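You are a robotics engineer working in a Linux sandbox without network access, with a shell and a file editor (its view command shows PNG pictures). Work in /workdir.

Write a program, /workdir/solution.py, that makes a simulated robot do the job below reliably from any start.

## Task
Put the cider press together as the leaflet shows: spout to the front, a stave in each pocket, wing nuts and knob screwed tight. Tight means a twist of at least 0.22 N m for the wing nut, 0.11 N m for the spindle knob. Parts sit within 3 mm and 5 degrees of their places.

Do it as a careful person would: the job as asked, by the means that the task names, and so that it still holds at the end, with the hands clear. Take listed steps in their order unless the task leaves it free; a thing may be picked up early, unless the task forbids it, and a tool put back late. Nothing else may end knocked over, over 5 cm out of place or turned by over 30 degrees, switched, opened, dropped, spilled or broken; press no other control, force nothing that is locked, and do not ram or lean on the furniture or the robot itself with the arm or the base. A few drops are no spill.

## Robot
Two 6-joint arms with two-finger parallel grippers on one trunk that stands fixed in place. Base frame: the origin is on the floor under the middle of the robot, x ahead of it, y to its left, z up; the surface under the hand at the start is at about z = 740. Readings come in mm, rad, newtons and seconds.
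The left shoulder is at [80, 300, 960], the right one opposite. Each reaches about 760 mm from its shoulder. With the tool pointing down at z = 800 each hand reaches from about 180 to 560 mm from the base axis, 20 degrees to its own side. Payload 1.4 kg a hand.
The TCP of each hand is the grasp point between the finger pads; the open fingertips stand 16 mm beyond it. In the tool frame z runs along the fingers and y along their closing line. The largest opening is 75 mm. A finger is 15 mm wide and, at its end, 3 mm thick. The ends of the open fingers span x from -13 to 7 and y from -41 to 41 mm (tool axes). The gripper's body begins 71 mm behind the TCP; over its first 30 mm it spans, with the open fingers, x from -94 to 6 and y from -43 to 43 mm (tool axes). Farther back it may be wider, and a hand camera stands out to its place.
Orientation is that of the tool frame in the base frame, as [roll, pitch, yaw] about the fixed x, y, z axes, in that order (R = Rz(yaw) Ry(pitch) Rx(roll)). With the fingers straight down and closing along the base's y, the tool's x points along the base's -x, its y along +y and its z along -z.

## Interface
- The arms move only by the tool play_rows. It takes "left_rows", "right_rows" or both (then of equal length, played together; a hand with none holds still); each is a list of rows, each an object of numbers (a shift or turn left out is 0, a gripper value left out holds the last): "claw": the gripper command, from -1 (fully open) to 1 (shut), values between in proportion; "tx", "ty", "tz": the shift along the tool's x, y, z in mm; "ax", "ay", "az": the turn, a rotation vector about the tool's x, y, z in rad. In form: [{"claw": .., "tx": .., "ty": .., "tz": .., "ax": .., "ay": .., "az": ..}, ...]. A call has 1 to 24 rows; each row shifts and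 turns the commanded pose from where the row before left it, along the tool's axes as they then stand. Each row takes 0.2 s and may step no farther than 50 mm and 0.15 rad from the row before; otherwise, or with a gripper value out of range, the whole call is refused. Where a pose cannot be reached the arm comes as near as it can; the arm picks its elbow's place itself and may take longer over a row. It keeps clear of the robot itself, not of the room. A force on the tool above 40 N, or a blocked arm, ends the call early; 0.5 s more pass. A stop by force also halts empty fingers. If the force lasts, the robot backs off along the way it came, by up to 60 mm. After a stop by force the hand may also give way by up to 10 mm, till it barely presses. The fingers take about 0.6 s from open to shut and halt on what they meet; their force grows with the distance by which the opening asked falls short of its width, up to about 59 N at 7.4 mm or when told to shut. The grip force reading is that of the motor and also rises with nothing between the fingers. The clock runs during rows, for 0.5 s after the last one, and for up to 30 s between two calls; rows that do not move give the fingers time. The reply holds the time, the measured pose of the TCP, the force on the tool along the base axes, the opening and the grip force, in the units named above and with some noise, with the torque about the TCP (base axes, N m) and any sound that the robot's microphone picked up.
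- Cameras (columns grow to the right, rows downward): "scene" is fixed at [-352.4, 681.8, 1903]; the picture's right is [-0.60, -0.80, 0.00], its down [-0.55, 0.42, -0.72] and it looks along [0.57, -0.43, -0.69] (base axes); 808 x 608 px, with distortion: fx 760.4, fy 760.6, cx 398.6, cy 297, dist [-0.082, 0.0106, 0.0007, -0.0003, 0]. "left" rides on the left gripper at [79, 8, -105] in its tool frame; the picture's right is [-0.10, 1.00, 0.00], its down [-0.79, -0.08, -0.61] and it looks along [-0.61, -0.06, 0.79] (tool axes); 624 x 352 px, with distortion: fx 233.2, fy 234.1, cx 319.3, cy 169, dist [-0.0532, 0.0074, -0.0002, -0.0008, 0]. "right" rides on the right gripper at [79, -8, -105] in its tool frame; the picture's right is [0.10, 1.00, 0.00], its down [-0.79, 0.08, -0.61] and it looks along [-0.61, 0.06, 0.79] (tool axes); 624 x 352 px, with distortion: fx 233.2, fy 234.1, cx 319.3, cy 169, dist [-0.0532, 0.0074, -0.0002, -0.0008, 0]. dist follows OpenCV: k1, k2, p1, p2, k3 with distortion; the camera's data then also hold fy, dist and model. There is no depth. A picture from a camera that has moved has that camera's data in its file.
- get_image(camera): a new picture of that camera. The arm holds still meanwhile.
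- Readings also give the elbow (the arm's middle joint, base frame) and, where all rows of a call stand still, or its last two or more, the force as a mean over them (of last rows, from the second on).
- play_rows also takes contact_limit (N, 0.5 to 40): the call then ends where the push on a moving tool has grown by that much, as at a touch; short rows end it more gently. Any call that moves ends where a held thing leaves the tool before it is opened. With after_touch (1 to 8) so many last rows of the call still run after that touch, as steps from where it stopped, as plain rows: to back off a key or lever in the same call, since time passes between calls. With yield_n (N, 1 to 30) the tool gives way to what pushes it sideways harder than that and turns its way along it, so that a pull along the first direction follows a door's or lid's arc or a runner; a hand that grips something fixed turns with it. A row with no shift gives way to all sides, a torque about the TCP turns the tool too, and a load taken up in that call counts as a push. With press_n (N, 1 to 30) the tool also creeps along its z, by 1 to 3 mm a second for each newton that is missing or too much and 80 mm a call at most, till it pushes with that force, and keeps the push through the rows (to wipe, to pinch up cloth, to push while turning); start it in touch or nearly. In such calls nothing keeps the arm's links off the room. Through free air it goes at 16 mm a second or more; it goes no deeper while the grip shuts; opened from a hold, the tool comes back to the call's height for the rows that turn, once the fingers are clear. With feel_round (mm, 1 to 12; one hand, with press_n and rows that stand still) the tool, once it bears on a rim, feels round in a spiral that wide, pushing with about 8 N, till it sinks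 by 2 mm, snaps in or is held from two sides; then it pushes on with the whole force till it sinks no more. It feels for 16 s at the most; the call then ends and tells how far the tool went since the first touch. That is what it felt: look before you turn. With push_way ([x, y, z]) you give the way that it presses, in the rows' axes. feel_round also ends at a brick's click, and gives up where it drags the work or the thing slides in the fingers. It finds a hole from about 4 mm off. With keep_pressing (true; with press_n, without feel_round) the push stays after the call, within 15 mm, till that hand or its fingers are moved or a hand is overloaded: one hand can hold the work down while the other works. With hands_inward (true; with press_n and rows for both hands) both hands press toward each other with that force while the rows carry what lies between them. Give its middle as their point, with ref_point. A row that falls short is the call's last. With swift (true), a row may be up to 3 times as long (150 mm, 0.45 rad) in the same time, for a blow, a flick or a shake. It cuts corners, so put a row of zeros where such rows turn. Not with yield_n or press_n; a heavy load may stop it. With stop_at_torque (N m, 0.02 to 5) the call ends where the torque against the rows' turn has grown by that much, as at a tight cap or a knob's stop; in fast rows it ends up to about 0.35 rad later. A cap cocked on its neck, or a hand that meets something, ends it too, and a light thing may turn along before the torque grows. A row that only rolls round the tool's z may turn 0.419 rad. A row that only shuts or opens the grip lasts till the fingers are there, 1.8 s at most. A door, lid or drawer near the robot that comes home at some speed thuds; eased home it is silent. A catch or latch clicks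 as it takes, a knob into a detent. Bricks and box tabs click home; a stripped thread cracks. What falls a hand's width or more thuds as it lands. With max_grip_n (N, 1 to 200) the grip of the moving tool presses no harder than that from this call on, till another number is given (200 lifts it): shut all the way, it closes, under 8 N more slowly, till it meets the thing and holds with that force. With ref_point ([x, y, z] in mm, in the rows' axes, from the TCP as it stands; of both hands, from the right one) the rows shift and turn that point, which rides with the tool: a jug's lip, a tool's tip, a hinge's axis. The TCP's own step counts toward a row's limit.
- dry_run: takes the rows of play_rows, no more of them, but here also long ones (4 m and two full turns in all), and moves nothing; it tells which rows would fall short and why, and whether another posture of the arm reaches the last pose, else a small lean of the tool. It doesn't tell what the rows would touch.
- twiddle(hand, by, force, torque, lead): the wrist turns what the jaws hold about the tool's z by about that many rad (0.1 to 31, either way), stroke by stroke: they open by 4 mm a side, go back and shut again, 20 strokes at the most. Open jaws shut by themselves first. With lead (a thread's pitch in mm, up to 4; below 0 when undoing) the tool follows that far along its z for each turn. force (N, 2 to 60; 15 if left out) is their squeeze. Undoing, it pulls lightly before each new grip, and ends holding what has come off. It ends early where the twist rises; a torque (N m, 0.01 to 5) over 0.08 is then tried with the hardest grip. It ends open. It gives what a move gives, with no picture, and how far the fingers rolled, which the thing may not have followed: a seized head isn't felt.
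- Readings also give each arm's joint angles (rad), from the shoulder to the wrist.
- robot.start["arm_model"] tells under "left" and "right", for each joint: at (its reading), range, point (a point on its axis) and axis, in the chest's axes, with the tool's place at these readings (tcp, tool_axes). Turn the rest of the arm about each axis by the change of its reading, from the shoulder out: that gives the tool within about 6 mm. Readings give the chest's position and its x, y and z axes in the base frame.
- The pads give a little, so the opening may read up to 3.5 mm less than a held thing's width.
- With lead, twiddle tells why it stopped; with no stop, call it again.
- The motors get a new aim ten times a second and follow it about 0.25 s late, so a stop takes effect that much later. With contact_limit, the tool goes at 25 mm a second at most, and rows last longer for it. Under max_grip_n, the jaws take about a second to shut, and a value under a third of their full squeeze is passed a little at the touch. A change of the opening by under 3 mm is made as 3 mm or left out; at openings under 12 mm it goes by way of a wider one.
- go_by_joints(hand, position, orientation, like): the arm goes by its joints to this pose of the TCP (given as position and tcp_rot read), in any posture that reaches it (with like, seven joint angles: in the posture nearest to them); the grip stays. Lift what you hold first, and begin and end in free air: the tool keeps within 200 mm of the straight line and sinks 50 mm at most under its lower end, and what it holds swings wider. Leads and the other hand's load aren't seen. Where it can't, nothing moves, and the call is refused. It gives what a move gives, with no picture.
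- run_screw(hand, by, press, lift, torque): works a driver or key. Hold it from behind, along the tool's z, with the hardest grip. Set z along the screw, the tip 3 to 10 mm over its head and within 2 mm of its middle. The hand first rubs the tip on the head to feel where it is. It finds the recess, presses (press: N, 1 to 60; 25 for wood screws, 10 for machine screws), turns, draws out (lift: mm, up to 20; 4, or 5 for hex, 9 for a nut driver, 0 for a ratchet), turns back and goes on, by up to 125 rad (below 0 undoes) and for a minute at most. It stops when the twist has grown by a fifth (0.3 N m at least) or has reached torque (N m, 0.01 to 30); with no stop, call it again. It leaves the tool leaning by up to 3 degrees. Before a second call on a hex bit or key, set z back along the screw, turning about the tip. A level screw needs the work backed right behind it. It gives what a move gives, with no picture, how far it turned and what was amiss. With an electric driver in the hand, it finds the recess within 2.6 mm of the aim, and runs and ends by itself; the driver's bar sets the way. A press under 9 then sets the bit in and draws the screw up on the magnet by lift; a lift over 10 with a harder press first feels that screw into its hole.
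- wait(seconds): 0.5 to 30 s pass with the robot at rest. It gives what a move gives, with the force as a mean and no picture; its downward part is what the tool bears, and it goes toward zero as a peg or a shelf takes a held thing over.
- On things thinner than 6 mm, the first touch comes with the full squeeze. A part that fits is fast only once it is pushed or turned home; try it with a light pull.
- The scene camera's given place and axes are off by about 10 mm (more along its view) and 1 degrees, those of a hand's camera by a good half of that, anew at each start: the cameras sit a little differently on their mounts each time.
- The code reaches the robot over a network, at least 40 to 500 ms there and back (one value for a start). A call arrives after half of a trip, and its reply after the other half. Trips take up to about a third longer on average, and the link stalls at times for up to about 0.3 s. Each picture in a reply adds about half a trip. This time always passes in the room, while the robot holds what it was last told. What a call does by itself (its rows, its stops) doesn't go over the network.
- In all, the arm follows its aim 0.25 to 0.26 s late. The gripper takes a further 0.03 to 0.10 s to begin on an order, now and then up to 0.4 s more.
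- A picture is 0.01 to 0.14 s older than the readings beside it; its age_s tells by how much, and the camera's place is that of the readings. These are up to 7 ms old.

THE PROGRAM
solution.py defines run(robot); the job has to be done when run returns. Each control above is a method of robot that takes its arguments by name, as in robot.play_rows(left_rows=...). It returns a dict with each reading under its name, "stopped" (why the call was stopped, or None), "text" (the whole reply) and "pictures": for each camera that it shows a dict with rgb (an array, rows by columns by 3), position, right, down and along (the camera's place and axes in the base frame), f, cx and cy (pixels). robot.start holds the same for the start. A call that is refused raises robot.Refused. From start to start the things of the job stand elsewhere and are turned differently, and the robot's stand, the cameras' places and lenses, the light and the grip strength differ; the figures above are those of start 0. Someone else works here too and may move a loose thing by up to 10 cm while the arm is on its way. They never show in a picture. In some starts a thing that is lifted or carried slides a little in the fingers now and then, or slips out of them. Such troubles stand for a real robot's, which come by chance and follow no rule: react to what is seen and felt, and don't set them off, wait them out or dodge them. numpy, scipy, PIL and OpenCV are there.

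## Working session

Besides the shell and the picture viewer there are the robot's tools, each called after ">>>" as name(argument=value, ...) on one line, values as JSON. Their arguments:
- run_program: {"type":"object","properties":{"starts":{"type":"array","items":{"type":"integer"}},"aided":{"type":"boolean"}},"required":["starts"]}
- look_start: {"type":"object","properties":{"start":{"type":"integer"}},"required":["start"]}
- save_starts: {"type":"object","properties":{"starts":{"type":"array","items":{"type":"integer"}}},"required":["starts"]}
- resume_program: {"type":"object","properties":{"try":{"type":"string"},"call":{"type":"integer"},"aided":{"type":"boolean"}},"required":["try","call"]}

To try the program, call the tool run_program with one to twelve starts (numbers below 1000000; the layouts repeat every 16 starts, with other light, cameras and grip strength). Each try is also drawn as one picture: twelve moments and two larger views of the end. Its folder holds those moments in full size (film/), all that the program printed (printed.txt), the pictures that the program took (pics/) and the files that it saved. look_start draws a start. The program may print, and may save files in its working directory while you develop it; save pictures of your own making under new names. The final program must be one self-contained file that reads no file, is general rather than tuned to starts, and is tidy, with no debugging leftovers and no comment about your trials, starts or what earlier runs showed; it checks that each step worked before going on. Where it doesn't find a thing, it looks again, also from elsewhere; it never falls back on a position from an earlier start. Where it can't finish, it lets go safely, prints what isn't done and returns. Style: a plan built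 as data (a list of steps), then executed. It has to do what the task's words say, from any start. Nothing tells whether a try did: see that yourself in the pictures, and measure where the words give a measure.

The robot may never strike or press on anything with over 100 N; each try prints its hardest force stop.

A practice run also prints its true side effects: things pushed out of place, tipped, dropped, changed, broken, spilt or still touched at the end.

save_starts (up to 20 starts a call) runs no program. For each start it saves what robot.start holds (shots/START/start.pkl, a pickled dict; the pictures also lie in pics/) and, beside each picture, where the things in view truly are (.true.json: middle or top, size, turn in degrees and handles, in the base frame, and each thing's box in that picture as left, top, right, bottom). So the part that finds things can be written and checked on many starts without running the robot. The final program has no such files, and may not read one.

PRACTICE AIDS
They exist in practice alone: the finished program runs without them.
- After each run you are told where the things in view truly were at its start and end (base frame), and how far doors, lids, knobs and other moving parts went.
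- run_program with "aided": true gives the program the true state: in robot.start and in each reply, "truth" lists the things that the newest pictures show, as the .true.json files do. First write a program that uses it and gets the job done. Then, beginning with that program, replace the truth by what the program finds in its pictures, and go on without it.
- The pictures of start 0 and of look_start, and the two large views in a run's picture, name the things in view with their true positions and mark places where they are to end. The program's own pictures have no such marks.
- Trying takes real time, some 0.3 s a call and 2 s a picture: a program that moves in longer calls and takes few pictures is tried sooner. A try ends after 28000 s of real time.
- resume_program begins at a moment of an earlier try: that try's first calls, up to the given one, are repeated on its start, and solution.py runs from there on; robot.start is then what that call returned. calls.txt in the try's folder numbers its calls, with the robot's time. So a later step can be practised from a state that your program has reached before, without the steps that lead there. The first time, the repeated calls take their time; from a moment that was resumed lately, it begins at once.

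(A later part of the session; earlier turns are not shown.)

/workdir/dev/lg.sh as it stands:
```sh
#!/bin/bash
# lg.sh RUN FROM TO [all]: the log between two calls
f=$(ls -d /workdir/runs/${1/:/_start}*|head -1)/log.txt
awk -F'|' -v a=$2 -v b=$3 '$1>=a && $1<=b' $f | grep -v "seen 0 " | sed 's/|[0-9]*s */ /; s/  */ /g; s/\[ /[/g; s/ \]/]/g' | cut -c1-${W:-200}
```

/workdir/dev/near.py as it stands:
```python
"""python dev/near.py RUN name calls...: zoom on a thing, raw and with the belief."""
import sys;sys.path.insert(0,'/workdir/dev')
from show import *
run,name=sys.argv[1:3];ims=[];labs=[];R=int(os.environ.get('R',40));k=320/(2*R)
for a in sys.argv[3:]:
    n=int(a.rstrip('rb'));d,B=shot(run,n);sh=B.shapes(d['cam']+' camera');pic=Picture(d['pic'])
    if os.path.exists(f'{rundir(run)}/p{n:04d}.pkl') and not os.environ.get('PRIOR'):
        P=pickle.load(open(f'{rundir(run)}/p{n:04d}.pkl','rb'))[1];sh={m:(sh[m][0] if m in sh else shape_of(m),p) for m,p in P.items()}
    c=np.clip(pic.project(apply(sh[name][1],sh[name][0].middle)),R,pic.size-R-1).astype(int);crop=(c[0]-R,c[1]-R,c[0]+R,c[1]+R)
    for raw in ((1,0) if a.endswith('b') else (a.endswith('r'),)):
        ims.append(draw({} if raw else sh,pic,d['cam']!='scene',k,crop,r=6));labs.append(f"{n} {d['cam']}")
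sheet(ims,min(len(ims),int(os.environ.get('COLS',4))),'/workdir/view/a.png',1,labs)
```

```bash
cd /workdir; cat src/h_sight.py; sed -n 42,207p src/d_vision.py
```

```text
# ---------------------------------------------------------------- seeing and finding things

FLAT = spread((12, 12, 0.15), (0.1, 0.1, 12))
# How things may lie: their pose over the spot they rest on, the period of their yaw, and the doubt about the pose.
RESTS = {kind: [(np.eye(4), period * DEG, FLAT)] for kind, period in dict(
    base=0, pan=360, wheel=90, hoop=0, plate=0, knob=0, nut=180, rack=360, rest=180, cradle=180, stave=180,
    washer=0).items()}
RESTS["leaflet"] = [(np.eye(4), 0, spread((12, 12, 2), (0.5, 1, 12)))]
RESTS["nut"].append((shift(0, 5, 9.4) @ turn(0, PI / 2), 2 * PI, spread((12, 2, 12), (30, 12, 30))))
RESTS["stave"].append((shift(-50, 0, 4.6) @ turn(1, PI / 2), PI, spread((0.5, 12, 12), (12, 0.5, 0.5))))
RESTS["yoke"] = [(shift(z=4), PI, spread((12, 12, 6), (8, 3, 12))),
                 (shift(-31, 0, 24) @ turn(1, PI / 2), 2 * PI, spread((10, 12, 12), (12, 6, 6)))]
PERCHED = spread(1.2, (2, 2, 4))
# These stand about square to the robot.
SQUARE_YAWS = {"base": degrees(-10, 10, 10), "leaflet": degrees(-24, 24, 6)}


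@functools.lru_cache(None)
def sought_shape(kind, held):
    """A thing as it is sought: with what it holds, and the leaflet with the bare table at its foot."""
    pieces = list(SHAPES[kind].pieces)
    for name in held:
        pieces += [(apply(CONTENTS[kind][name], points), faces, stuff) for points, faces, stuff in shape_of(name).pieces]
    if kind == "leaflet":
        pieces.append(block((-45, -2), (-205, 205), (-1, 0), "table"))
    return Shape(pieces, SHAPES[kind].marks)


class View:
    """A picture from one camera, by which the belief is corrected and in which things are sought."""

    def __init__(self, belief, camera, data):
        self.belief, self.camera, self.picture, self.fits = belief, camera + " camera", Picture(data), {}
        self.picture.table_tint = belief.table_tints.get(self.camera)
        self.robot = [item for name, item in belief.shapes(self.camera).items() if name not in belief.things()]

    def others(self, *names):
        back = inv(self.belief.pose(self.camera))
        return self.robot + [(shape_of(name), back @ self.belief.pose(name))
                             for name in self.belief.things() if name not in names]

    def fit_mount(self, hand):
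        """Learn where the camera sits from its own wide open gripper."""
        pose, slopes, cov = self.belief.relation(hand, self.camera)
        fit = best_fit(self.picture, gripper_wire(hand), pose, cov, tries=8000, keep=6)
        if fit.support > 0.6:
            self.belief.accept(fit, slopes, cov)
        return fit.support > 0.6

    def match(self, name, least=0.45, reach=None, slack=None):
        """Fit one thing near where it is believed to be, and learn from the fit if it holds.

        Slack is the covariance of a shift that the thing may or may not have had; it is taken on if it fits better.
        """
        pose, slopes, cov = self.belief.relation(name, self.camera)

        def fitted(doubt):
            given = self.picture, shape_of(name), pose, doubt, self.others(name)
            fit = Fit(*given, reach=reach) if reach else best_fit(*given)
            fit.good = fit.seen >= 8 and fit.support > least + 1.5 / fit.seen and fit.surprise < 30
            return fit

        fit = fitted(cov)
        if slack is not None:
            loose = fitted(cov + slack)
            better = loose.good and loose.support > (fit.support + 0.05 + 4 / loose.seen if fit.good else least + 0.1)
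            if better and not self.belief.clashes(name, self.belief.pose(self.camera) @ loose.pose):
                self.belief.loosen(name, slack)
                fit, cov = loose, cov + slack
        if fit.good:
            self.belief.accept(fit, slopes, cov)
        self.fits[name] = fit
        return fit.good

    def size_of(self, name):
        """How large a thing stands in the picture, in pixels."""
        points = apply(inv(self.belief.pose(self.camera)) @ self.belief.pose(name), shape_of(name).cloud())
        pixels = self.picture.project(points)
        pixels = pixels[self.picture.shows(pixels) & (points[:, 2] > 20)]
        return length(np.ptp(pixels, axis=0)) if len(pixels) else 0.0

    def correct(self, wanted=(), skip=(), most=4):
        """Match the largest of the things in view, and then the wanted ones."""
        sizes = {name: self.size_of(name) for name in self.belief.things()
                 if name not in (*wanted, *skip, "leaflet")}
        for name in sorted(sizes, key=sizes.get, reverse=True)[:most + 3]:
            if most and sizes[name] > 25:
                most -= self.match(name)
        for name in wanted:
            self.match(name)

    def ground(self, area, height, step):
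        """A level grid over an area: its points, their pixels, and which of them the picture shows."""
        grid = np.stack(np.meshgrid(*(np.arange(*span, step) for span in area), [height], indexing="ij"), -1)[:, :, 0]
        points = apply(inv(self.belief.pose(self.camera)), grid)
        pixels = self.picture.project(points)
        return grid, pixels, self.picture.shows(pixels) & (points[..., 2] > 20)

    def hidden(self):
        return cv2.dilate((paint(self.picture, self.robot) >= 0).astype(np.uint8), np.ones((5, 5))) > 0

    def table_pixels(self):
        """The rows and columns of a grid over the inner part of the table top."""
        _, pixels, shown = self.ground(self.belief.table * 0.8 + self.belief.table.mean(1)[:, None] * 0.2, TABLE, 4)
        return tuple(pixels[shown].astype(int).T[::-1])

    def learn_tint(self):
        """Learn how this camera shows the table top; all other colours are told beside that one."""
        seen = self.picture.tints[self.table_pixels()][~self.hidden[self.table_pixels()]]
        usual = np.abs(seen - np.median(seen, 0))[:, :2].max(1) < 0.06
        self.picture.table_tint = self.belief.table_tints[self.camera] = np.median(seen[usual], 0)

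    def tint(self):
        """Each pixel's tints beside those of the table top around it."""
        tint = self.picture.tints - self.picture.table_tint
        bare = np.zeros(tint.shape[:2], np.float32)
        bare[self.table_pixels()] = 1
        small, local = tint[::6, ::6], 0
        bare = (cv2.dilate(bare, np.ones((9, 9))) * ~self.hidden)[::6, ::6]
        for width in (16, 8):
            weight = (bare * np.exp(-0.5 * (((small - local) / np.float32((0.025, 0.03, 0.25))) ** 2).sum(2)))[..., None]
            local = (cv2.GaussianBlur(small * weight, (0, 0), width) + 0.01 * local) / (
                cv2.GaussianBlur(weight, (0, 0), width)[..., None] + 0.01)
        return tint - cv2.resize(local, self.picture.size)

    def chances(self):
        return stuff_chances(self.tint)

    def find_table(self):
        """Learn how far the table top reaches."""
        grid, pixels, shown = self.ground(((100, 1300), (-1000, 1100)), TABLE, 10)
        top = cv2.morphologyEx(((sample(self.chances[0], pixels) > 0.5) & shown).astype(np.uint8), cv2.MORPH_OPEN,
                               np.ones((4, 4)))
        _, labels, stats, _ = cv2.connectedComponentsWithStats(top)
        inner = np.unique(labels[(np.abs(grid[..., :2] - (550, 50)) < (200, 450)).all(2)])
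        points = grid[np.isin(labels, inner[inner > 0])]
        self.belief.table = np.percentile(points[:, :2], (0.3, 99.7), axis=0).T

    def over_table(self):
        """Which pixels have the table top behind them and no piece of the robot in front."""
        camera, (width, height) = self.belief.pose(self.camera), self.picture.size
        rays = self.picture.rays(np.mgrid[1.5:height:4, 1.5:width:4][::-1].transpose(1, 2, 0)) @ camera[:3, :3].T
        spots = camera[:2, 3] + rays[:, :2] * ((TABLE - camera[2, 3]) / np.minimum(rays[:, 2], -1e-3))[:, None]
        inside = (np.abs(spots - self.belief.table.mean(1)) < np.ptp(self.belief.table, axis=1) / 2).all(1)
        inside = cv2.resize(inside.reshape(len(np.arange(1.5, height, 4)), -1).astype(np.uint8), (width, height))
        return (inside > 0) & ~self.hidden

    def evidence(self, *names):
        """For each stuff, how much each pixel speaks for a further thing of it; and which pixels lie open."""
        known = paint(self.picture, self.others(*names)[len(self.robot):])
        known = cv2.dilate(known, np.ones((3, 3)))
        explained = np.take_along_axis(self.chances, np.maximum(known, 0)[None], 0)
        speaks = np.where(known >= 0, np.maximum(self.chances - explained, 0),
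                          1.5 * self.chances - 0.5 * self.chances[0] - 0.5)
        return (speaks * self.over_table).astype(np.float32), (known < 0) & self.over_table

    def slide(self, shape, pose, evidence, reach):
        """The best level shift of a pose by colour, within reach: its worth, the pose, and the open pixels on it."""
        speaks, free = evidence
        camera = self.belief.pose(self.camera)
        seen = inv(camera) @ pose
        middle = apply(seen, shape.middle)
        margin = math.ceil(reach * self.picture.focal[0] / max(middle[2], 50))
        pixels = self.picture.project(apply(seen, shape.points))
        low = np.clip(pixels.min(0), -margin, self.picture.size).astype(int)
        size = np.clip(pixels.max(0) + 2, 0, self.picture.size + margin).astype(int) - low
        if size.min() < 2:
            return -np.inf, pose, 0, 0
        canvas = paint(self.picture, [(shape, seen)], low, size)
        cut = np.float32([[1, 0, margin - low[0]], [0, 1, margin - low[1]]])
        worth = np.zeros((2 * margin + 1,) * 2)
        for stuff in set(map(STUFFS.index, shape.stuffs)):
            window = cv2.warpAffine(speaks[stuff], cut, size + 2 * margin, flags=cv2.INTER_NEAREST)
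            worth += cv2.matchTemplate(window, (canvas == stuff).astype(np.float32), cv2.TM_CCORR)
        best = np.array(np.unravel_index(worth.argmax(), worth.shape)[::-1])
        cut[:, 2] -= best
        open_ = cv2.warpAffine(free.astype(np.uint8), cut, size, flags=cv2.INTER_NEAREST)[canvas >= 0].sum()
        ray = camera[:3, :3] @ self.picture.rays(self.picture.project(middle) + best - margin)[0]
        was = apply(pose, shape.middle)
        now = camera[:3, 3] + ray * (was[2] - camera[2, 3]) / min(ray[2], -0.05)
        return worth.max(), shift(*(now - was)) @ pose, open_, (canvas >= 0).sum()

    def spots(self, shape, evidence, area, height, most):
        """Where in an area the most of a shape's colours lie."""
        step = shape.radius / 8
        grid, pixels, shown = self.ground(area, height, step)
        main = STUFFS.index(shape.stuffs[0])
        mass = cv2.GaussianBlur(np.maximum(sample(evidence[0][main], pixels), 0) * shown, (0, 0), 3.5)
        out = []
        while len(out) < most and mass.max() > 0.03:
            out.append(grid.reshape(-1, 3)[mass.argmax()])
            mass[np.linalg.norm(grid - out[-1], axis=2) < shape.radius] = 0
        return out

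    def seek(self, name, area=None, floor=TABLE):
        """Search the picture for a thing by its colours and edges; if it is found, the belief takes it in."""
        kind, belief = kind_of(name), self.belief
        held = tuple(child for child in CONTENTS.get(kind, ()) if belief.parent.get(child, name) == name)
        shape, group = sought_shape(kind, held), (name, *held)
        evidence, rough = self.evidence(*group), []
        for spot in self.spots(shape, evidence, belief.table if area is None else area, floor + shape.middle[2] / 2, 4):
            for rest, period, doubt in RESTS[kind]:
                for yaw in SQUARE_YAWS.get(kind, np.arange(0, period - 0.01, 12 * DEG) if period else [0]):
                    pose = stand(0, 0, floor, yaw) @ rest
                    pose[:2, 3] += spot[:2] - apply(pose, shape.middle)[:2]
                    rough.append((*self.slide(shape, pose, evidence, 0.7 * shape.radius + 5)[:2], doubt))
        found, tried, back, others = [], [], inv(belief.pose(self.camera)), self.others(*group)
        for _, pose, doubt in sorted(rough, key=lambda item: -item[0]):
            if len(tried) < 5 and all(far > 10 or angle > 0.1 for far, angle in (gap(pose, p) for p in tried)):
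                tried.append(pose)
                pose = self.slide(shape, pose, evidence, 0.2 * shape.radius)[1]
                fit = best_fit(self.picture, shape, back @ pose, doubt * 0.25, others, 1500, 2)
                pose = inv(back) @ fit.pose
                worth, _, open_, whole = self.slide(shape, pose, evidence, 0)
                colour = worth / max(open_, 0.45 * whole, 1)
                if colour > 0.3 and fit.support > 0.45 and colour + fit.support > 1 and not belief.clashes(name, pose):
                    found.append((worth * fit.support, pose, doubt))
        if not found:
            return False
        _, pose, doubt = max(found, key=lambda item: item[0])
        belief.add(name, None, pose, doubt)
        belief.loosen(name, spread((200, 200, 0), 0), shift(*pose[:3, 3]))
        for child in held:
            belief.add(child, name, CONTENTS[kind][child], spread((0.6, 0.6, 0.3), (0.5, 0.5, 1)))
        for member in group:
            self.match(member, 0.35, 1.2)
        return True

    def seek_among(self, name, perches):
        """Try a thing at some poses, each given with the thing it is on; the belief takes in the best that fits."""
        belief, found = self.belief, []
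        for parent, local in perches:
            pose, _, cov = belief.relation(parent, self.camera)
            cov = adjoint(inv(local)) @ cov @ adjoint(inv(local)).T + PERCHED
            if not belief.clashes(name, belief.pose(parent) @ local):
                fit = best_fit(self.picture, shape_of(name), pose @ local, cov, self.others(name))
                if fit.seen > 20 and fit.support > 0.55 + 3 / fit.seen:
                    found.append((fit.score, parent, local))
        if found:
            belief.add(name, *max(found, key=lambda item: item[0])[1:], PERCHED)
        return bool(found) and self.match(name)
        flat = cv2.undistortPoints(np.array(pixels, float).reshape(-1, 1, 2), lens, self.dist)[:, 0]
        return np.c_[flat, np.ones(len(flat))]

    def shows(self, pixels, border=3):
        return ((pixels >= border) & (pixels <= self.size - 1 - border)).all(-1)


def sample(image, pixels):
    """An image's values at pixels of any array shape; zero outside."""
    flat = pixels.reshape(-1, 2).astype(np.float32)
    grid = np.resize(flat, (len(flat) // 1024 + 1, 1024, 2))
    values = cv2.remap(image, grid, None, cv2.INTER_LINEAR)
    return values.reshape(-1, *image.shape[2:])[:len(flat)].reshape(pixels.shape[:-1] + image.shape[2:])


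class Contour:
    """Points along the edges of a shape that a camera would see; pose is the shape's, in the camera's frame."""

    def __init__(self, picture, shape, pose, others=(), spacing=3.0):
        eye = inv(pose)[:3, 3]
        shown, outward = shape.outline(eye)
        ends = shape.points[shape.edges[shown]]
        seen = apply(pose, ends)
        size = np.linalg.norm(np.diff(picture.project(seen), axis=1)[:, 0], axis=1) / spacing
        count = np.clip(np.ceil(size), 1, 150).astype(int)
        edge = np.repeat(np.arange(len(shown)), count)
        part = (np.arange(len(edge)) - np.repeat(np.cumsum(count) - count, count) + 0.5) / count[edge]
        points = ends[edge, 0] + part[:, None] * (ends[edge, 1] - ends[edge, 0])
        weight = np.minimum(size / count, 1)[edge]
        seen = apply(pose, points)
        keep = np.flatnonzero(picture.shows(picture.project(seen)) & (seen[:, 2] > 20))
        keep = keep[~shape.hides(eye, points[keep])]
        for other, other_pose in others:
            back = inv(other_pose)
            keep = keep[~other.hides(back[:3, 3], apply(back, seen[keep]))]
        self.picture, self.stuffs = picture, shape.edge_stuffs[shown[edge[keep]]]
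        self.points, self.weight = points[keep], weight[keep]
        pixels = self.pixels(pose)
        along = unit(self.pixels(pose, 0.1 * unit(ends[:, 1] - ends[:, 0])[edge[keep]]) - pixels)
        self.normal = along[:, ::-1] * (1, -1)
        outward = outward[edge[keep]]
        self.rim = outward.any(1)
        self.normal[((self.pixels(pose, 0.1 * outward) - pixels) * self.normal).sum(1) < 0] *= -1

    def pixels(self, pose, offset=0.0):
        return self.picture.project(apply(pose, self.points + offset))

    def across(self, pose):
        """Where each point falls, measured across its edge."""
        return (self.pixels(pose) * self.normal).sum(1)

    def motion(self, pose):
        """How each point's pixel moves with the shape's pose (n by 2 by 6)."""
        here = self.pixels(pose)
        by_shift = np.stack([self.pixels(pose, 0.01 * e) - here for e in np.eye(3)], 2) / 0.01
        return np.concatenate([by_shift, np.cross(self.points[:, None], by_shift)], 2)

    def slopes(self, pose):
        """The part of that motion which goes across each edge (n by 6)."""
        return (self.motion(pose) * self.normal[..., None]).sum(1)

    def strengths(self, pose, offsets):
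        """How strong an edge of the right direction the picture has at each offset across each point."""
        spots = self.pixels(pose)[:, None] + offsets[:, None] * self.normal[:, None]
        along = self.normal[:, None, ::-1] * (1, -1)
        gx, gy = (sum(sample(s, spots + k * along) for k in (-1, 0, 1)) / 3 for s in self.picture.slopes)
        nx, ny = self.normal[:, 0, None, None], self.normal[:, 1, None, None]
        return np.linalg.norm(gx * nx + gy * ny, axis=2) - 0.5 * np.linalg.norm(gy * nx - gx * ny, axis=2)

    def likeness(self, pose, offsets):
        """How well the hue just inside each offset across each point suits what the shape is made of there."""
        if self.picture.table_tint is None:
            return np.ones(offsets.shape)
        spots = self.pixels(pose)[:, None] + (offsets - 1.6 * self.rim[:, None])[..., None] * self.normal[:, None]
        hue, (own, scatter) = (sample(self.picture.tints, spots) - self.picture.table_tint)[..., :2], HUES
        own, scatter = own[self.stuffs, None], scatter[self.stuffs, None]
        part = np.clip((hue * own).sum(2) / ((own * own).sum(2) + 1e-9), 0.55, 1.3)
        return 0.2 + 0.8 * np.exp(-0.5 * ((hue - part[..., None] * own) ** 2).sum(2) / scatter ** 2)

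    def candidates(self, pose, reach, most=4):
        """The clearest edges of the picture within reach of each point: their places across and their worth."""
        offsets = np.arange(-math.ceil(reach) - 0.5, math.ceil(reach) + 0.6, 0.5)
        strength = self.strengths(pose, offsets)
        before, here, after = strength[:, :-2], strength[:, 1:-1], strength[:, 2:]
        peaks = np.where((here >= before) & (here > after) & (here > 2.0), here, 0)
        rows, best = np.arange(len(peaks))[:, None], np.argsort(-peaks, 1)[:, :most]
        fine = 0.25 * (after - before) / np.maximum(2 * here - before - after, 1e-6)
        peaks, found = peaks[rows, best], offsets[1:-1][best] + np.clip(fine[rows, best], -0.3, 0.3)
        like = self.likeness(pose, found)
        worth = np.sqrt(peaks * like ** 2 / np.maximum((peaks * like ** 2).max(1, keepdims=True), 1e-6))
        return self.across(pose)[:, None] + found, worth * np.minimum(peaks / 7, like)


class Fit:
    """A shape's pose fitted to one picture's edges, starting from a belief (pose and covariance)."""

    def __init__(self, picture, shape, prior, cov, others=(), start=None, reach=None):
        self.pose, self.prior = prior if start is None else start, prior
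        self.info, self.support, self.seen, self.score = np.zeros((6, 6)), 0.0, 0.0, 0.0
        stiffness = np.linalg.inv(cov + spread(0.02, 0.01))
        for last in (False, True):
            self.contour = contour = Contour(picture, shape, self.pose, others)
            self.seen = contour.weight.sum()
            if self.seen < 6:
                self.score = 0.0
                return
            slopes = contour.slopes(self.pose)
            doubt = np.sqrt(((slopes @ cov) * slopes).sum(1).mean())
            wide = 1.0 if last else min(max(doubt, 0.8), reach or 4.0)
            places, worth = contour.candidates(self.pose, 2.5 * wide + 1)
            weight = contour.weight / (0.35 ** 2 * (1 + self.seen / 60))
            slopes, fatter = np.c_[slopes, -1.0 * contour.rim], 0.0
            for width in np.geomspace(wide, 0.6, 5 if last else 8):
                miss = places + fatter * contour.rim[:, None] - contour.across(self.pose)[:, None]
                like = worth * np.exp(-0.5 * (miss / width) ** 2)
                share = like / (like.sum(1, keepdims=True) + 0.15) * weight[:, None]
                info = slopes.T @ (slopes * share.sum(1)[:, None])
                pull = slopes.T @ (share * miss).sum(1)
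                info[6, 6] += 1 / 0.2 ** 2
                pull[6] -= fatter / 0.2 ** 2
                total = info.copy()
                total[:6, :6] += stiffness
                pull[:6] -= stiffness @ six_of(inv(prior) @ self.pose)
                change = np.linalg.solve(total, pull)
                self.pose, fatter = self.pose @ step_of(change[:6]), fatter + change[6]
        self.info = info[:6, :6] - np.outer(info[:6, 6], info[:6, 6]) / info[6, 6]
        self.offset = six_of(inv(prior) @ self.pose)
        self.surprise = self.offset @ stiffness @ self.offset
        self.hits = (worth * np.exp(-0.5 * (miss / 0.8) ** 2)).max(1)
        self.support = self.hits @ contour.weight / self.seen
        self.score = (self.hits - 0.25) @ contour.weight / math.sqrt(1 + self.seen / 60) - 0.25 * self.surprise


def best_fit(picture, shape, prior, cov, others=(), tries=2400, keep=4):
    """The best fit; where the belief is loose, starts are drawn from it and narrowed down from coarse to fine."""
    best = Fit(picture, shape, prior, cov, others)
    contour = Contour(picture, shape, prior, others, 5.0)
    if len(contour.points) < 4:
        return best
    values, vectors = np.linalg.eigh(cov)
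    root, random = vectors * np.sqrt(np.maximum(values, 0)), np.random.default_rng(0)
    some = random.permutation(len(contour.points))[:220]
    motion, pixels, weight = contour.motion(prior)[some] @ root, contour.pixels(prior)[some], contour.weight[some]
    direction = np.rint(np.arctan2(*contour.normal[some].T[::-1]) * 8 / PI).astype(int) % 8
    values, vectors = np.linalg.eigh(np.einsum("nia,nib->ab", motion, motion) / (2 * len(some)))
    doubts = np.sqrt(np.maximum(values, 1e-6))
    if doubts[-1] < 1.0:
        return best
    draws, width = np.zeros((1, 6)), 1.3 * doubts[-1]
    while width > 0.5:
        fresh = random.normal(size=(tries, 6)) * np.minimum(width / doubts, 1.3 if len(draws) == 1 else 0.5)
        draws = np.r_[draws, draws[np.arange(tries) % len(draws)] + fresh]
        spots = np.rint(pixels + np.tensordot(draws @ vectors.T, motion, (1, 2))).astype(int)
        columns, rows = np.clip(spots, 0, picture.size - 1).T
        level = int(np.clip(math.log2(width / 1.4), 0, 3))
        rating = weight @ (picture.edges(level)[direction[:, None], rows, columns] * picture.shows(spots).T)
        rating = rating / max(rating.max(), 1e-6) - 0.004 * (draws ** 2).sum(1)
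        chosen = []
        for _ in range(min(int(6 * width) + keep, 60)):
            chosen.append(rating.argmax())
            rating[np.linalg.norm((draws - draws[chosen[-1]]) * doubts, axis=1) < max(width / 3, 1.2)] = -np.inf
        draws, width = draws[chosen], width / 2
    for draw in draws[:keep]:
        fit = Fit(picture, shape, prior, cov, others, prior @ step_of(root @ vectors @ draw), 1.5)
        best = fit if fit.score > best.score else best
    return best
```

```bash
cd /workdir; R=24 python dev/near.py 038:27 "washer 1" 475b 483b; cp view/a.png view/b.png; for s in 18 19 23 24 27 20 31; do echo -n "$s: "; grep -h "washer . \(ok\|NO\)" runs/038_start$s/log.txt | awk '$10>25{printf "%s ",$7}' | cut -c1-300; echo; done; grep -h "washer . \(ok\|NO\)" runs/038_start27/log.txt | tail -2
```

```text
18: 0.78 0.79 0.74 0.75 0.70 0.82 0.64 0.00 0.77 0.56 0.53 0.47 0.85 0.74 0.66 0.70 0.58 0.68 0.62 0.74 0.56 0.00 0.00 

19: 0.92 0.81 0.64 0.61 0.69 0.70 0.66 0.76 0.72 0.56 0.52 0.53 0.77 0.75 0.57 0.83 0.74 0.78 0.61 0.61 

23: 0.81 0.86 0.59 0.56 0.59 0.69 0.72 0.61 0.62 0.66 0.62 0.61 0.59 0.61 0.59 0.61 0.55 0.58 

24: 0.90 0.90 0.76 0.79 0.72 0.79 0.75 0.34 0.76 0.70 0.62 0.77 0.64 0.58 0.74 0.67 0.00 0.69 0.74 

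27: 0.00 0.71 0.75 0.75 0.73 0.74 0.72 0.00 0.73 0.46 0.67 0.49 0.46 0.56 0.48 0.47 0.62 0.59 0.61 0.53 0.46 0.62 0.62 0.61 0.49 0.44 0.77 

20: 0.95 0.92 

31: 0.96 0.93 0.66 0.74 0.74 0.75 0.75 0.57 0.77 0.63 0.70 0.63 0.77 0.63 0.58 0.71 

529|1998s        L washer 1 NO sup 0.44 seen 63 sur 1 [-0.2  0.1  0.1] [-0.3 -0.8  0.1]
532|2006s        R washer 1 ok sup 0.77 seen 28 sur 4 [ 2.8 -0.4  2.4] [ 8.3  8.  -0. ]
```

View /workdir/view/b.png

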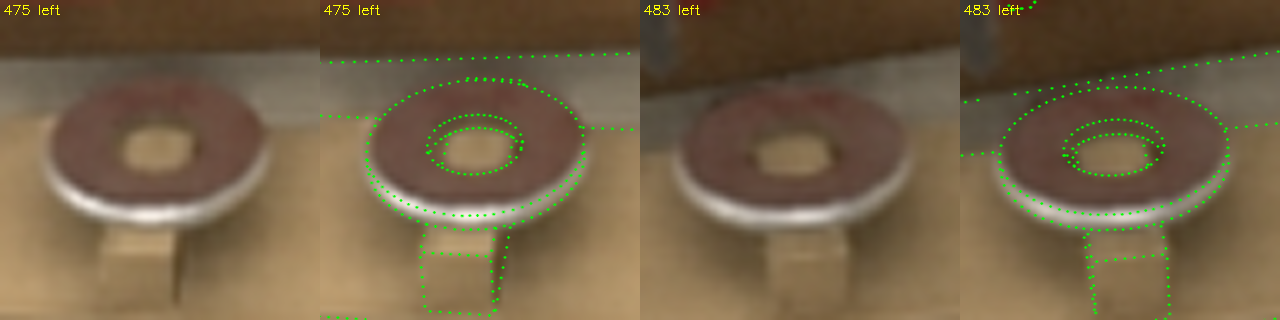

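```bash
cd /workdir; cat src/a_hue.py; W=150 dev/lg.sh 038:30 87 135 | grep -v " ok sup" | cut -c1-150 | sed 's/T\[.*\] w/w/'
```

```text
# ---------------------------------------------------------------- colours

# Each stuff's tints beside those of the table top: their mean, their scatter and their correlations.
COLOURS = {
    "table": ((-0.0, -0.0, 0.0), (0.01, 0.012, 0.11), (-0.06, -0.21, 0.21)),
    "paper": ((-0.023, 0.094, 0.226), (0.027, 0.027, 0.178), (-0.69, -0.52, 0.63)),
    "red": ((0.88, 0.043, -1.296), (0.224, 0.043, 0.509), (-0.18, -0.76, 0.24)),
    "green": ((-0.3, -0.121, -0.729), (0.071, 0.035, 0.166), (0.51, 0.11, 0.42)),
    "oak": ((0.245, -0.292, -0.451), (0.045, 0.064, 0.25), (-0.78, -0.52, 0.53)),
    "pine": ((0.126, -0.189, -0.335), (0.03, 0.044, 0.278), (-0.77, -0.54, 0.37)),
    "brass": ((0.162, -0.518, -0.469), (0.057, 0.217, 0.254), (-0.86, -0.66, 0.57)),
    "steel": ((-0.034, 0.083, -0.143), (0.028, 0.048, 0.246), (-0.82, -0.61, 0.78)),
    "black": ((-0.015, 0.065, -1.141), (0.026, 0.063, 0.241), (-0.7, -0.21, 0.14))}
STUFFS = tuple(COLOURS)
# Each stuff's hue and its scatter near an edge; the last entry, for mere marks, lets any hue pass.
HUES = (np.array([mean[:2] for mean, _, _ in COLOURS.values()] + [(0, 0)]),
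        np.array([dict(red=0.16, brass=0.16, steel=0.16, black=0.2).get(name, 0.08) for name in STUFFS] + [np.inf]))
ALIKE = {"oak": ("pine", 0.4), "pine": ("oak", 0.4), "steel": ("paper", 0.7), "paper": ("steel", 0.7),
         "brass": ("pine", 0.3), "black": ("steel", 0.3)}


def tints(rgb):
    """Red and blue against green, and brightness, as logarithms."""
    logs = np.log(np.asarray(rgb, np.float32) + 8)
    return np.stack([logs[..., 0] - logs[..., 1], logs[..., 2] - logs[..., 1], logs[..., 1]], -1)


def stuff_chances(tint):
    """For each stuff, how likely each pixel shows it."""
    like = {}
    for name, (mean, scatter, (a, b, c)) in COLOURS.items():
        root = np.linalg.cholesky(np.array([[1, a, b], [a, 1, c], [b, c, 1]]) * np.outer(scatter, scatter))
        white = np.linalg.inv(root)
        far = cv2.transform(cv2.transform(tint, np.c_[white, -white @ mean]) ** 2, np.ones((1, 3)))
        like[name] = (1 + far / 4) ** -3.5 / float(np.linalg.det(root))
    total = sum(like.values())
    return np.array([(like[name] + (like[ALIKE[name][0]] * ALIKE[name][1] if name in ALIKE else 0)) / total
                     for name in STUFFS])
87 wait 0 {'seconds': 0.5} l [473.7 125.8 913.9] F[0. -0.7 -0.3] w41.0 r [384.5 83.2 852.5] F[-0.4 1.4 0.7] T[-0.03, 0.01, -0.0
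87 CHECKPOINT 2 
87 FETCH stave 9 left w 10 tilt 65 at [374.9 487.5 746.]
87 travel left
88 play 24 l [345.8 493.5 888.5] F[0.9 2.6 -0.3] w18.2
89 play 1 l [338.4 480.2 883.9] F[0.5 1.3 -2.8] w18.2
90 L yoke NO sup 0.48 seen 48 sur 1 [-0.1 0.4 0.6] [0.1 -0. -0.]
90 L hoop NO sup 0.00 seen 4 sur -1
91 play 3 l [353.1 482.8 854.2] F[-1.5 -0.1 -3.4] w18.2
93 play 2 l [362.1 484.3 836.] F[-1.6 -1.3 2.7] w18.2
94 play 1 l [362.8 483. 838.1] F[-0.3 -0.8 -1.6] w18.2
95 play 1 l [364.9 481.6 837.6] F[-1.3 1.1 1.1] w18.2
96 play 1 l [364.6 482. 837.3] F[0.1 0.6 0.1] w9.0
97 play 4 l [365.6 480.6 865.] F[-0.2 0.3 -1.6] w9.0
98 PUT stave 9 pan [9.7 -55.1 3.2] yaw 100 tilt 72 drop 0
99 play 24 r [324.8 -334.6 1077.2] F[0.6 0.2 -3.4] w75.1
100 play 2 r [293.8 -347.1 1087.5] F[0.7 0.8 -1.9] w75.1
100 travel left
101 play 24 l [411.2 128.6 998.3] F[-1.6 1.8 -0.2] w9.0
102 play 6 l [437.6 103.4 899.6] F[0.1 -0.8 0.6] w9.0
104 play 1 l [449.7 96.8 877.3] F[-6.2 0.5 3.1] w9.0
105 doubt 3.44 weight 0.32
106 play 24 r [420.6 -111.6 886.] F[-0.3 -0.7 -1.6] w75.1
107 play 7 r [402.8 -35.1 821.] F[-0.7 0.4 0.2] w75.1
108 R pan NO sup 0.45 seen 397 sur 15 [0.5 0.9 0.4] [0. 0.2 0.3]
108 R stave 9 NO sup 0.10 seen 27 sur 2 [-0.1 -2.5 -0.2] [-3. 0. -0.1]
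109 play 1 l [454.2 98.2 878.2] F[-4.9 0.7 2.1] w9.0
109 off stave 9 [2. 5.8 17.7] [0.9 -1.2 -0.8]
110 play 1 l [455.1 98.7 876.] F[-6.6 2.4 1.7] w9.0
110 off stave 9 [2.2 5. 15.4] [1. -1.1 -0.6]
111 play 1 l [455.8 99.1 876.7] F[-2.4 -1.1 -0.4] w9.0
111 off stave 9 [1.7 4.2 16.] [1. -0.6 -0.3]
112 play 4 l [457.6 99.7 874.] F[-3.5 -1.1 2.] w9.0
112 off stave 9 [1.4 1.2 13.2] [0.2 -0.4 -0.4]
112 off stave 9 [1.4 1.2 13.2] [0.2 -0.4 -0.4]
113 play 5 l [462.1 101. 874.1] F[-4.7 -0.4 5.3] w9.0
113 off stave 9 [0.9 -6.4 13.3] [-1.7 0.4 0.8]
114 play 24 l [462.3 104.9 874.9] F[-4.2 1.2 1.1] w9.0
115 play 6 l [463.1 104. 874.] F[-7.6 2.6 6.7] w9.0
115 off stave 9 [5.6 -9.3 13.1] [-2.1 0. 2.2]
116 play 24 l [462.6 103.6 874.8] F[-1.5 0.3 3.2] w9.0
117 play 6 l [464.2 104.3 874.6] F[-3.3 -1. 4.] w9.0
117 off stave 9 [4.9 -10.3 13.7] [-2.1 0.4 2.1]
118 play 24 l [461.8 103.8 875.] F[-1.2 0.4 1.6] w9.0
119 play 6 l [464.1 105.3 874.6] F[-4.5 2.3 5.1] w9.0
119 off stave 9 [4.5 -9.8 13.7] [-2. 0.8 2.1]
120 play 24 l [462.8 104.9 875.1] F[0.1 0. 2.5] w9.0
121 play 6 l [464.5 104.6 874.5] F[-4.2 -0.8 4.7] w9.0
121 off stave 9 [4.8 -11. 13.6] [-2.2 0.7 2.2]
122 play 24 l [462.4 102. 874.7] F[-0.5 1.3 1.8] w9.0
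123 play 6 l [465.8 100.2 874.3] F[-3.2 2.2 4.] w9.0
123 off stave 9 [-2.3 -11.9 13.5] [-2.4 2.2 1.8]
124 play 24 l [463.7 104. 875.2] F[-0.9 -0.1 2.5] w9.0
125 play 6 l [464.9 104.6 874.5] F[-3.7 0.6 4.1] w9.0
125 off stave 9 [3.6 -11.5 13.7] [-2.3 1.3 2.2]
125 MISHAP the stave 9 sticks 14 mm above its place
126 play 12 l [470. 109.8 969.4] F[2.1 -1.2 -3.1] w9.0
127 PUT stave 9 pan [9.7 -55.1 15.2] yaw 100 tilt 82 drop 12
127 travel left
128 play 6 l [447.3 116.9 908.8] F[0.1 0.2 2.1] w9.0
130 play 2 l [459.2 105.8 882.3] F[-1.7 1.2 0.] w9.0
131 doubt 2.72 weight 0.51
132 play 24 r [404.9 -64.7 920.] F[2.3 0.5 -1.6] w75.1
133 play 2 r [408. -61.8 931.9] F[1.7 2.3 -0.5] w75.1
134 R pan NO sup 0.59 seen 455 sur 30 [1. -0.2 0.6] [-0.1 0.2 0.]
134 R stave 9 NO sup 0.19 seen 65 sur 11 [-1.7 -5.6 -0.8] [-4.3 0.2 -4.2]
135 play 1 l [458.3 104. 875.9] F[-1.7 2.3 2.1] w9.0
135 off stave 9 [13.3 4.6 1.2] [1.3 -3. 1.1]
```

```bash
cd /workdir; W=150 dev/lg.sh 038:30 90 108 | grep "stave 9 "; R=110 python dev/near.py 038:30 "stave 9" 92 98b 103 105b 108b; cp view/a.png view/b.png
```

```text
90 L stave 9 ok sup 0.76 seen 104 sur 8 [0.7 0.4 -0.3] [-0.2 -0.8 -2.1]
92 L stave 9 ok sup 0.88 seen 147 sur 13 [-1.3 0.8 0.] [-0.1 0.7 -2.1]
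98 L stave 9 ok sup 0.74 seen 125 sur 5 [0.7 17.5 -3.5] [5.5 -0.2 -3.5]
98 PUT stave 9 pan [9.7 -55.1 3.2] yaw 100 tilt 72 drop 0
103 L stave 9 ok sup 0.67 seen 128 sur 2 [0.2 6.2 -1.8] [1.9 -0.1 0.3]
105 L stave 9 ok sup 0.66 seen 129 sur 1 [0.1 1.7 -1.] [-1.2 -0. 0.]
108 R stave 9 NO sup 0.10 seen 27 sur 2 [-0.1 -2.5 -0.2] [-3. 0. -0.1]
```

View /workdir/view/b.png

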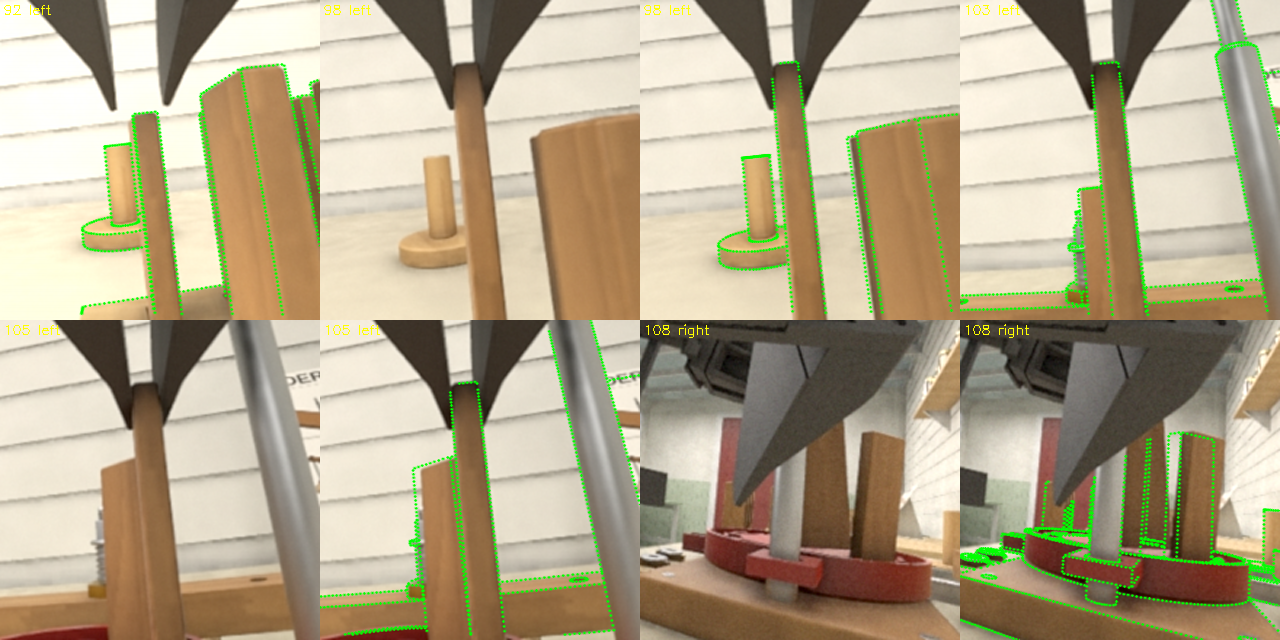

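```bash
cd /workdir; cat src/f_belief.py | sed -n 1,209p
```

```text
# ---------------------------------------------------------------- what is believed to be where

# An arm's errors: joint offsets, sag of joints 2 to 5 per N m, play of joints 1 and 5, shift and lean of its foot.
ERROR_MEAN = np.r_[np.zeros(6), np.array([0.03, 0.03, 0.45, 0.45, -0.08, -0.05]) * DEG, 0, 0, 0, 0, -0.5 * DEG]
ERROR_DOUBT = np.r_[np.array([1, 1.3, 1.3, 2.5, 2.5, 2.5, 0.04, 0.08, 0.25, 0.3, 0.06, 0.05]) * DEG,
                    20, 20, 20, 0.7 * DEG, 0.7 * DEG]
LINK_WEIGHTS = ((1, (0, 0, 130), 14.7), (2, (-55, 0, 130), 9.8), (3, (0, 0, 40), 3.9), (4, (0, 0, 20), 3.9),
                (5, (10, 0, 75), 6.9))
UNEXPLAINED = spread(0.55, 0.14)
FIT_FLOOR, FIT_TRUST = spread(0.12, 0.12), 0.2


class Belief:
    """A Kalman filter over the arms' errors and a tree of poses: hands, cameras and things.

    Each pose is kept in its parent's frame, with its error as a small step in its own axes.
    """

    def __init__(self):
        self.cov, self.slots = np.zeros((0, 0)), {}
        self.local, self.parent, self.tools = {}, {}, {}
        self.errors = {hand: ERROR_MEAN.copy() for hand in HANDS}
        self.play = {hand: np.zeros(6) for hand in HANDS}
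        self.weights = dict(WEIGHTS)
        self.joints, self.opening = {}, {}
        self.table, self.table_tints = np.array([(200.0, 900.0), (-600.0, 700.0)]), {}

    def begin(self, reply, scene):
        for hand in HANDS:
            self.grow(hand + " errors", np.diag(ERROR_DOUBT ** 2))
            self.add(hand, None, np.eye(4), UNEXPLAINED)
            self.add(hand + " camera", hand, camera_mount(hand), spread((3, 3.3, 7), 0.35))
            self.joints[hand] = joints_for(hand, tool_read(reply, hand))
        self.read(reply)
        for hand in HANDS:
            self.pin(hand, None, tool_read(reply, hand), spread(3, 1000))
        axes, _, back = np.linalg.svd(np.c_[scene["right"], scene["down"], scene["along"]])
        self.add("scene camera", None, frame(axes @ back, scene["position"]), spread((8, 8, 16), 0.9))

    def grow(self, name, cov):
        old = len(self.cov)
        self.slots.setdefault(name, slice(old, old + len(cov)))
        self.cov = np.pad(self.cov, (0, max(0, self.slots[name].stop - old)))
        self.cov[self.slots[name]] = self.cov[:, self.slots[name]] = 0
        self.cov[self.slots[name], self.slots[name]] = cov

    def add(self, name, parent, local, cov):
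        self.grow(name, cov)
        self.parent[name], self.local[name] = parent, local

    def forget(self, name):
        for child in self.children(name):
            self.hang(child, None)
        self.local.pop(name, None)
        self.parent.pop(name, None)

    def things(self):
        return [name for name in self.local if kind_of(name) in SHAPES]

    def children(self, parent):
        return [name for name in self.things() if self.parent[name] == parent]

    def read(self, reply):
        """Take in the readings; the farther an arm went, the less of its unexplained error is left."""
        for hand in HANDS:
            joints, slot = joints_for(hand, tool_read(reply, hand)), self.slots[hand]
            went = joints - self.joints[hand]
            kept = math.exp(-length(went) / 0.25 - 0.15 * min(length(went) / 0.008, 1))
            self.local[hand] = step_of(six_of(self.local[hand]) * kept)
            self.cov[slot] *= kept
            self.cov[:, slot] *= kept
            self.cov[slot, slot] += (1 - kept ** 2) * UNEXPLAINED
            self.play[hand] = np.clip(self.play[hand] + went / (0.1 * DEG), -1, 1)
            self.joints[hand], self.opening[hand] = joints, reply[hand + "_grip_width"]
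        self.tools = {}

    def load(self, hand):
        """The weight that a hand carries, and where it acts in the tool's frame."""
        for name in self.children(hand):
            return self.weights[kind_of(name)], apply(self.local[name], shape_of(name).middle * UP * 0.8)
        return 0.0, np.zeros(3)

    def joint_terms(self, hand, joints):
        """How the first twelve errors turn the joints (6 by 12)."""
        frames = links(hand, joints)
        weight, centre = self.load(hand)
        twists, torques = joint_twists(frames), np.zeros(6)
        for link, centre, weight in (*LINK_WEIGHTS, (6, centre, weight)):
            x, y, _ = apply(frames[link], centre)
            torques[:link + 1] += weight / 1000 * (x * twists[4] - y * twists[3] - twists[2])[:link + 1]
        return np.c_[np.eye(6), np.diag(torques)[:, 1:5], np.diag(self.play[hand])[:, [0, 4]]]

    def foot(self, hand):
        errors, at = self.errors[hand], shift(*shoulder(hand))
        return at @ step_of(np.r_[errors[12:], 0]) @ inv(at)

    def arm(self, hand):
        """The true frames of an arm's links and tool, and how the tool moves with the arm's errors."""
        if hand not in self.tools:
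            joints, errors = self.joints[hand], self.errors[hand]
            terms, lost = self.joint_terms(hand, joints), lengthwise(joints)
            foot = moved(self.foot(hand), -lost @ errors[12:15])
            frames = [foot @ f for f in links(hand, joints + terms @ errors[:12])]
            slopes = np.c_[joint_twists(frames) @ terms, adjoint(shift(*shoulder(hand)))[:, :5]]
            slopes[:3, 12:15] -= lost
            self.tools[hand] = frames, slopes
        return self.tools[hand]

    def joints_to_read(self, hand, poses):
        """Roughly what the joints read when the tool truly is at a pose, or at each of many."""
        terms = self.joint_terms(hand, self.joints[hand])
        return joints_for(hand, inv(self.foot(hand)) @ poses @ inv(self.local[hand])) - terms @ self.errors[hand][:12]

    def links_at(self, hand, joints):
        """Roughly the true frames of the links at other readings."""
        terms, foot = self.joint_terms(hand, self.joints[hand]), self.foot(hand)
        return [foot @ f for f in links(hand, joints + terms @ self.errors[hand][:12])]

    def reading_for(self, hand, pose):
        """What the tool reads when it truly is at a pose."""
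        errors, joints = self.errors[hand], self.joints_to_read(hand, pose)
        for _ in range(3):
            foot = moved(self.foot(hand), -lengthwise(np.maximum(joints, (-PI, -PI, 0.45, 0, 0, 0))) @ errors[12:15])
            joints = joints_for(hand, inv(foot) @ pose @ inv(self.local[hand])) - self.joint_terms(hand, joints) @ errors[:12]
        return links(hand, joints)[-1]

    def pose(self, name):
        if name is None:
            return np.eye(4)
        return (self.arm(name)[0][-1] if name in HANDS else self.pose(self.parent[name])) @ self.local[name]

    def middle(self, name):
        return apply(self.pose(name), shape_of(name).middle)

    def slopes(self, name):
        """How a pose moves, as a twist in the base frame, with each number of the state."""
        if name is None:
            return np.zeros((6, len(self.cov)))
        out = self.slopes(self.parent[name])
        out[:, self.slots[name]] += adjoint(self.pose(name))
        if name in HANDS:
            out[:, self.slots[name + " errors"]] = self.arm(name)[1]
        return out

    def relation(self, name, origin):
        """A pose in the frame of another, how it moves with the state, and its covariance."""
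        pose = self.pose(name)
        slopes = adjoint(inv(pose)) @ (self.slopes(name) - self.slopes(origin))
        return inv(self.pose(origin)) @ pose, slopes, slopes @ self.cov @ slopes.T

    def learn(self, slopes, info, pull):
        """The Kalman update, for a measurement given by its information and its pull."""
        gain = self.cov @ slopes.T @ np.linalg.inv(np.eye(6) + info @ slopes @ self.cov @ slopes.T)
        change = gain @ pull
        self.cov -= gain @ info @ slopes @ self.cov
        self.cov = (self.cov + self.cov.T) / 2
        for name in self.local:
            self.local[name] = self.local[name] @ step_of(change[self.slots[name]])
        for hand in HANDS:
            if hand in self.local:
                self.errors[hand] += change[self.slots[hand + " errors"]]
        self.tools = {}

    def pin(self, name, origin, measured, cov):
        """Learn that a pose, in the frame of another, is about as given."""
        pose, slopes, _ = self.relation(name, origin)
        info = np.linalg.inv(cov)
        self.learn(slopes, info, info @ six_of(inv(pose) @ measured))

    def accept(self, fit, slopes, cov):
        floor = FIT_TRUST * np.linalg.inv(np.eye(6) + FIT_TRUST * fit.info @ FIT_FLOOR)
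        pull = (fit.info + np.linalg.inv(cov + spread(0.02, 0.01))) @ fit.offset
        self.learn(slopes, floor @ fit.info, floor @ pull)

    def hang(self, name, parent):
        """From now on a thing rides with another parent."""
        pose, slopes, cov = self.relation(name, parent)
        slot, row = self.slots[name], slopes @ self.cov
        self.cov[slot], self.cov[:, slot] = row, row.T
        self.cov[slot, slot] = cov
        self.parent[name], self.local[name], self.tools = parent, pose, {}

    def own_axes(self, name, cov, axes):
        """A covariance given in the axes of some pose, in those of a thing."""
        into = adjoint(inv(self.pose(name)) @ axes)
        return into @ cov @ into.T

    def loosen(self, name, cov, axes=None):
        """A thing may have moved in its parent's frame; cov is in its own axes, or in those of the pose given."""
        self.cov[self.slots[name], self.slots[name]] += cov if axes is None else self.own_axes(name, cov, axes)

    def clashes(self, name, pose):
        """Whether a thing at a pose would lie deep in another, or just where one of its kind is."""
        points, middle = apply(pose, shape_of(name).cloud()), apply(pose, shape_of(name).middle)
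        return any((shape_of(other).distances(apply(inv(self.pose(other)), points)) < -3).mean() > 0.15
                   or kind_of(other) == kind_of(name) and length(self.middle(other) - middle) < 12
                   for other in self.things() if other != name)

    def shapes(self, camera=None):
        """Every thing and every piece of the robot with its pose, as a camera would see them."""
        out = {name: (shape_of(name), self.pose(name)) for name in self.things()}
        out["trunk"] = TRUNK, np.eye(4)
        for hand in HANDS:
            own = camera == hand + " camera"
            out[hand] = gripper_shape(round(self.opening[hand]), 1.0 if own else 2.0), self.pose(hand)
            if not own:
                out.update({(hand, link): (shape, self.arm(hand)[0][link]) for link, shape in LIMBS.items()})
        back = inv(self.pose(camera))
        return {name: (shape, back @ pose) for name, (shape, pose) in out.items()}
```

```bash
cd /workdir; W=150 dev/lg.sh 038:30 136 166 | grep -v "^[0-9]* play" | grep  "stave\|[A-Z][A-Z]" | grep -v " off " | grep -v "stave [1-8] "| cut -c1-120;  W=150 dev/lg.sh 038:30 136 166 | grep " off " | tail -1
```

```text
141 L stave 9 NO sup 0.64 seen 61 sur 31 [4.2 -1.2 -0.4] [2.8 -1.2 -7.1]
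141 INSPECT stave 9
144 L pan NO sup 0.68 seen 467 sur 43 [2. 0.5 0.4] [0. -0. 0.]
144 L cradle NO sup 0.36 seen 14 sur 5 [-0.1 0.5 -0.3] [0.1 0. 0.]
144 L stave 9 NO sup 0.07 seen 133 sur 10 [-0.1 1.3 0.] [-0.8 -0.2 8.4]
146 R pan NO sup 0.42 seen 459 sur 26 [1.1 1.3 -0.1] [0.1 0. 0.]
146 R stave 9 NO sup 0.29 seen 101 sur 9 [0.2 -1.9 0.3] [2.7 0.4 0.9]
146 MISHAP the stave 9 is not seen where it was let go
146 INSPECT stave 9
149 L pan NO sup 0.58 seen 962 sur 37 [1.6 -0.1 0.8] [-0.1 0.3 0.]
149 L stave 9 NO sup 0.37 seen 121 sur 12 [3. 0.1 -0.1] [0.1 -2. 1.3]
151 R pan NO sup 0.57 seen 564 sur 37 [1.6 0.4 0.3] [-0. 0.1 -0.1]
151 R stave 9 NO sup 0.18 seen 57 sur 10 [-1.3 -0.9 -0.3] [1.9 -2.3 -2.5]
151 FIND stave 9
153 seek stave 9 False
155 R stave 9 ok sup 0.74 seen 26 sur 23 [1.3 -2.3 -0.] [7.4 4.4 -2.]
155 FETCH stave 9 left w 32 tilt 22 at [494.3 182.1 768.8]
157 L pan NO sup 0.69 seen 333 sur 33 [1.2 0.5 0.2] [0. -0.1 -0.1]
157 L stave 9 NO sup 0.16 seen 84 sur 7 [-1. -1.6 -0.2] [-0.7 -0.6 -6.5]
157 MISHAP the stave 9 is not where it was
157 INSPECT stave 9
160 L stave 9 NO sup 0.14 seen 95 sur 15 [-0.9 -0.3 -3.] [1.1 -4.5 3.2]
162 R pan NO sup 0.44 seen 646 sur 6 [-0. 0.2 0.2] [-0.2 -0.3 0.1]
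162 R rack NO sup 0.08 seen 12 sur 0 [-0.3 -0.1 0.1] [0. 0. 0.]
162 R stave 9 NO sup 0.22 seen 101 sur 27 [-4. -0.9 -1.2] [2.8 -5.8 -9.2]
162 FIND stave 9
165 L stave 9 ok sup 0.64 seen 66 sur 14 [-1.4 0.8 2.] [3.7 4.4 3.4]
166 CHECKPOINT 3 
138 off stave 9 [12.1 1.6 1.3] [-0.1 -1.9 2.4]
```

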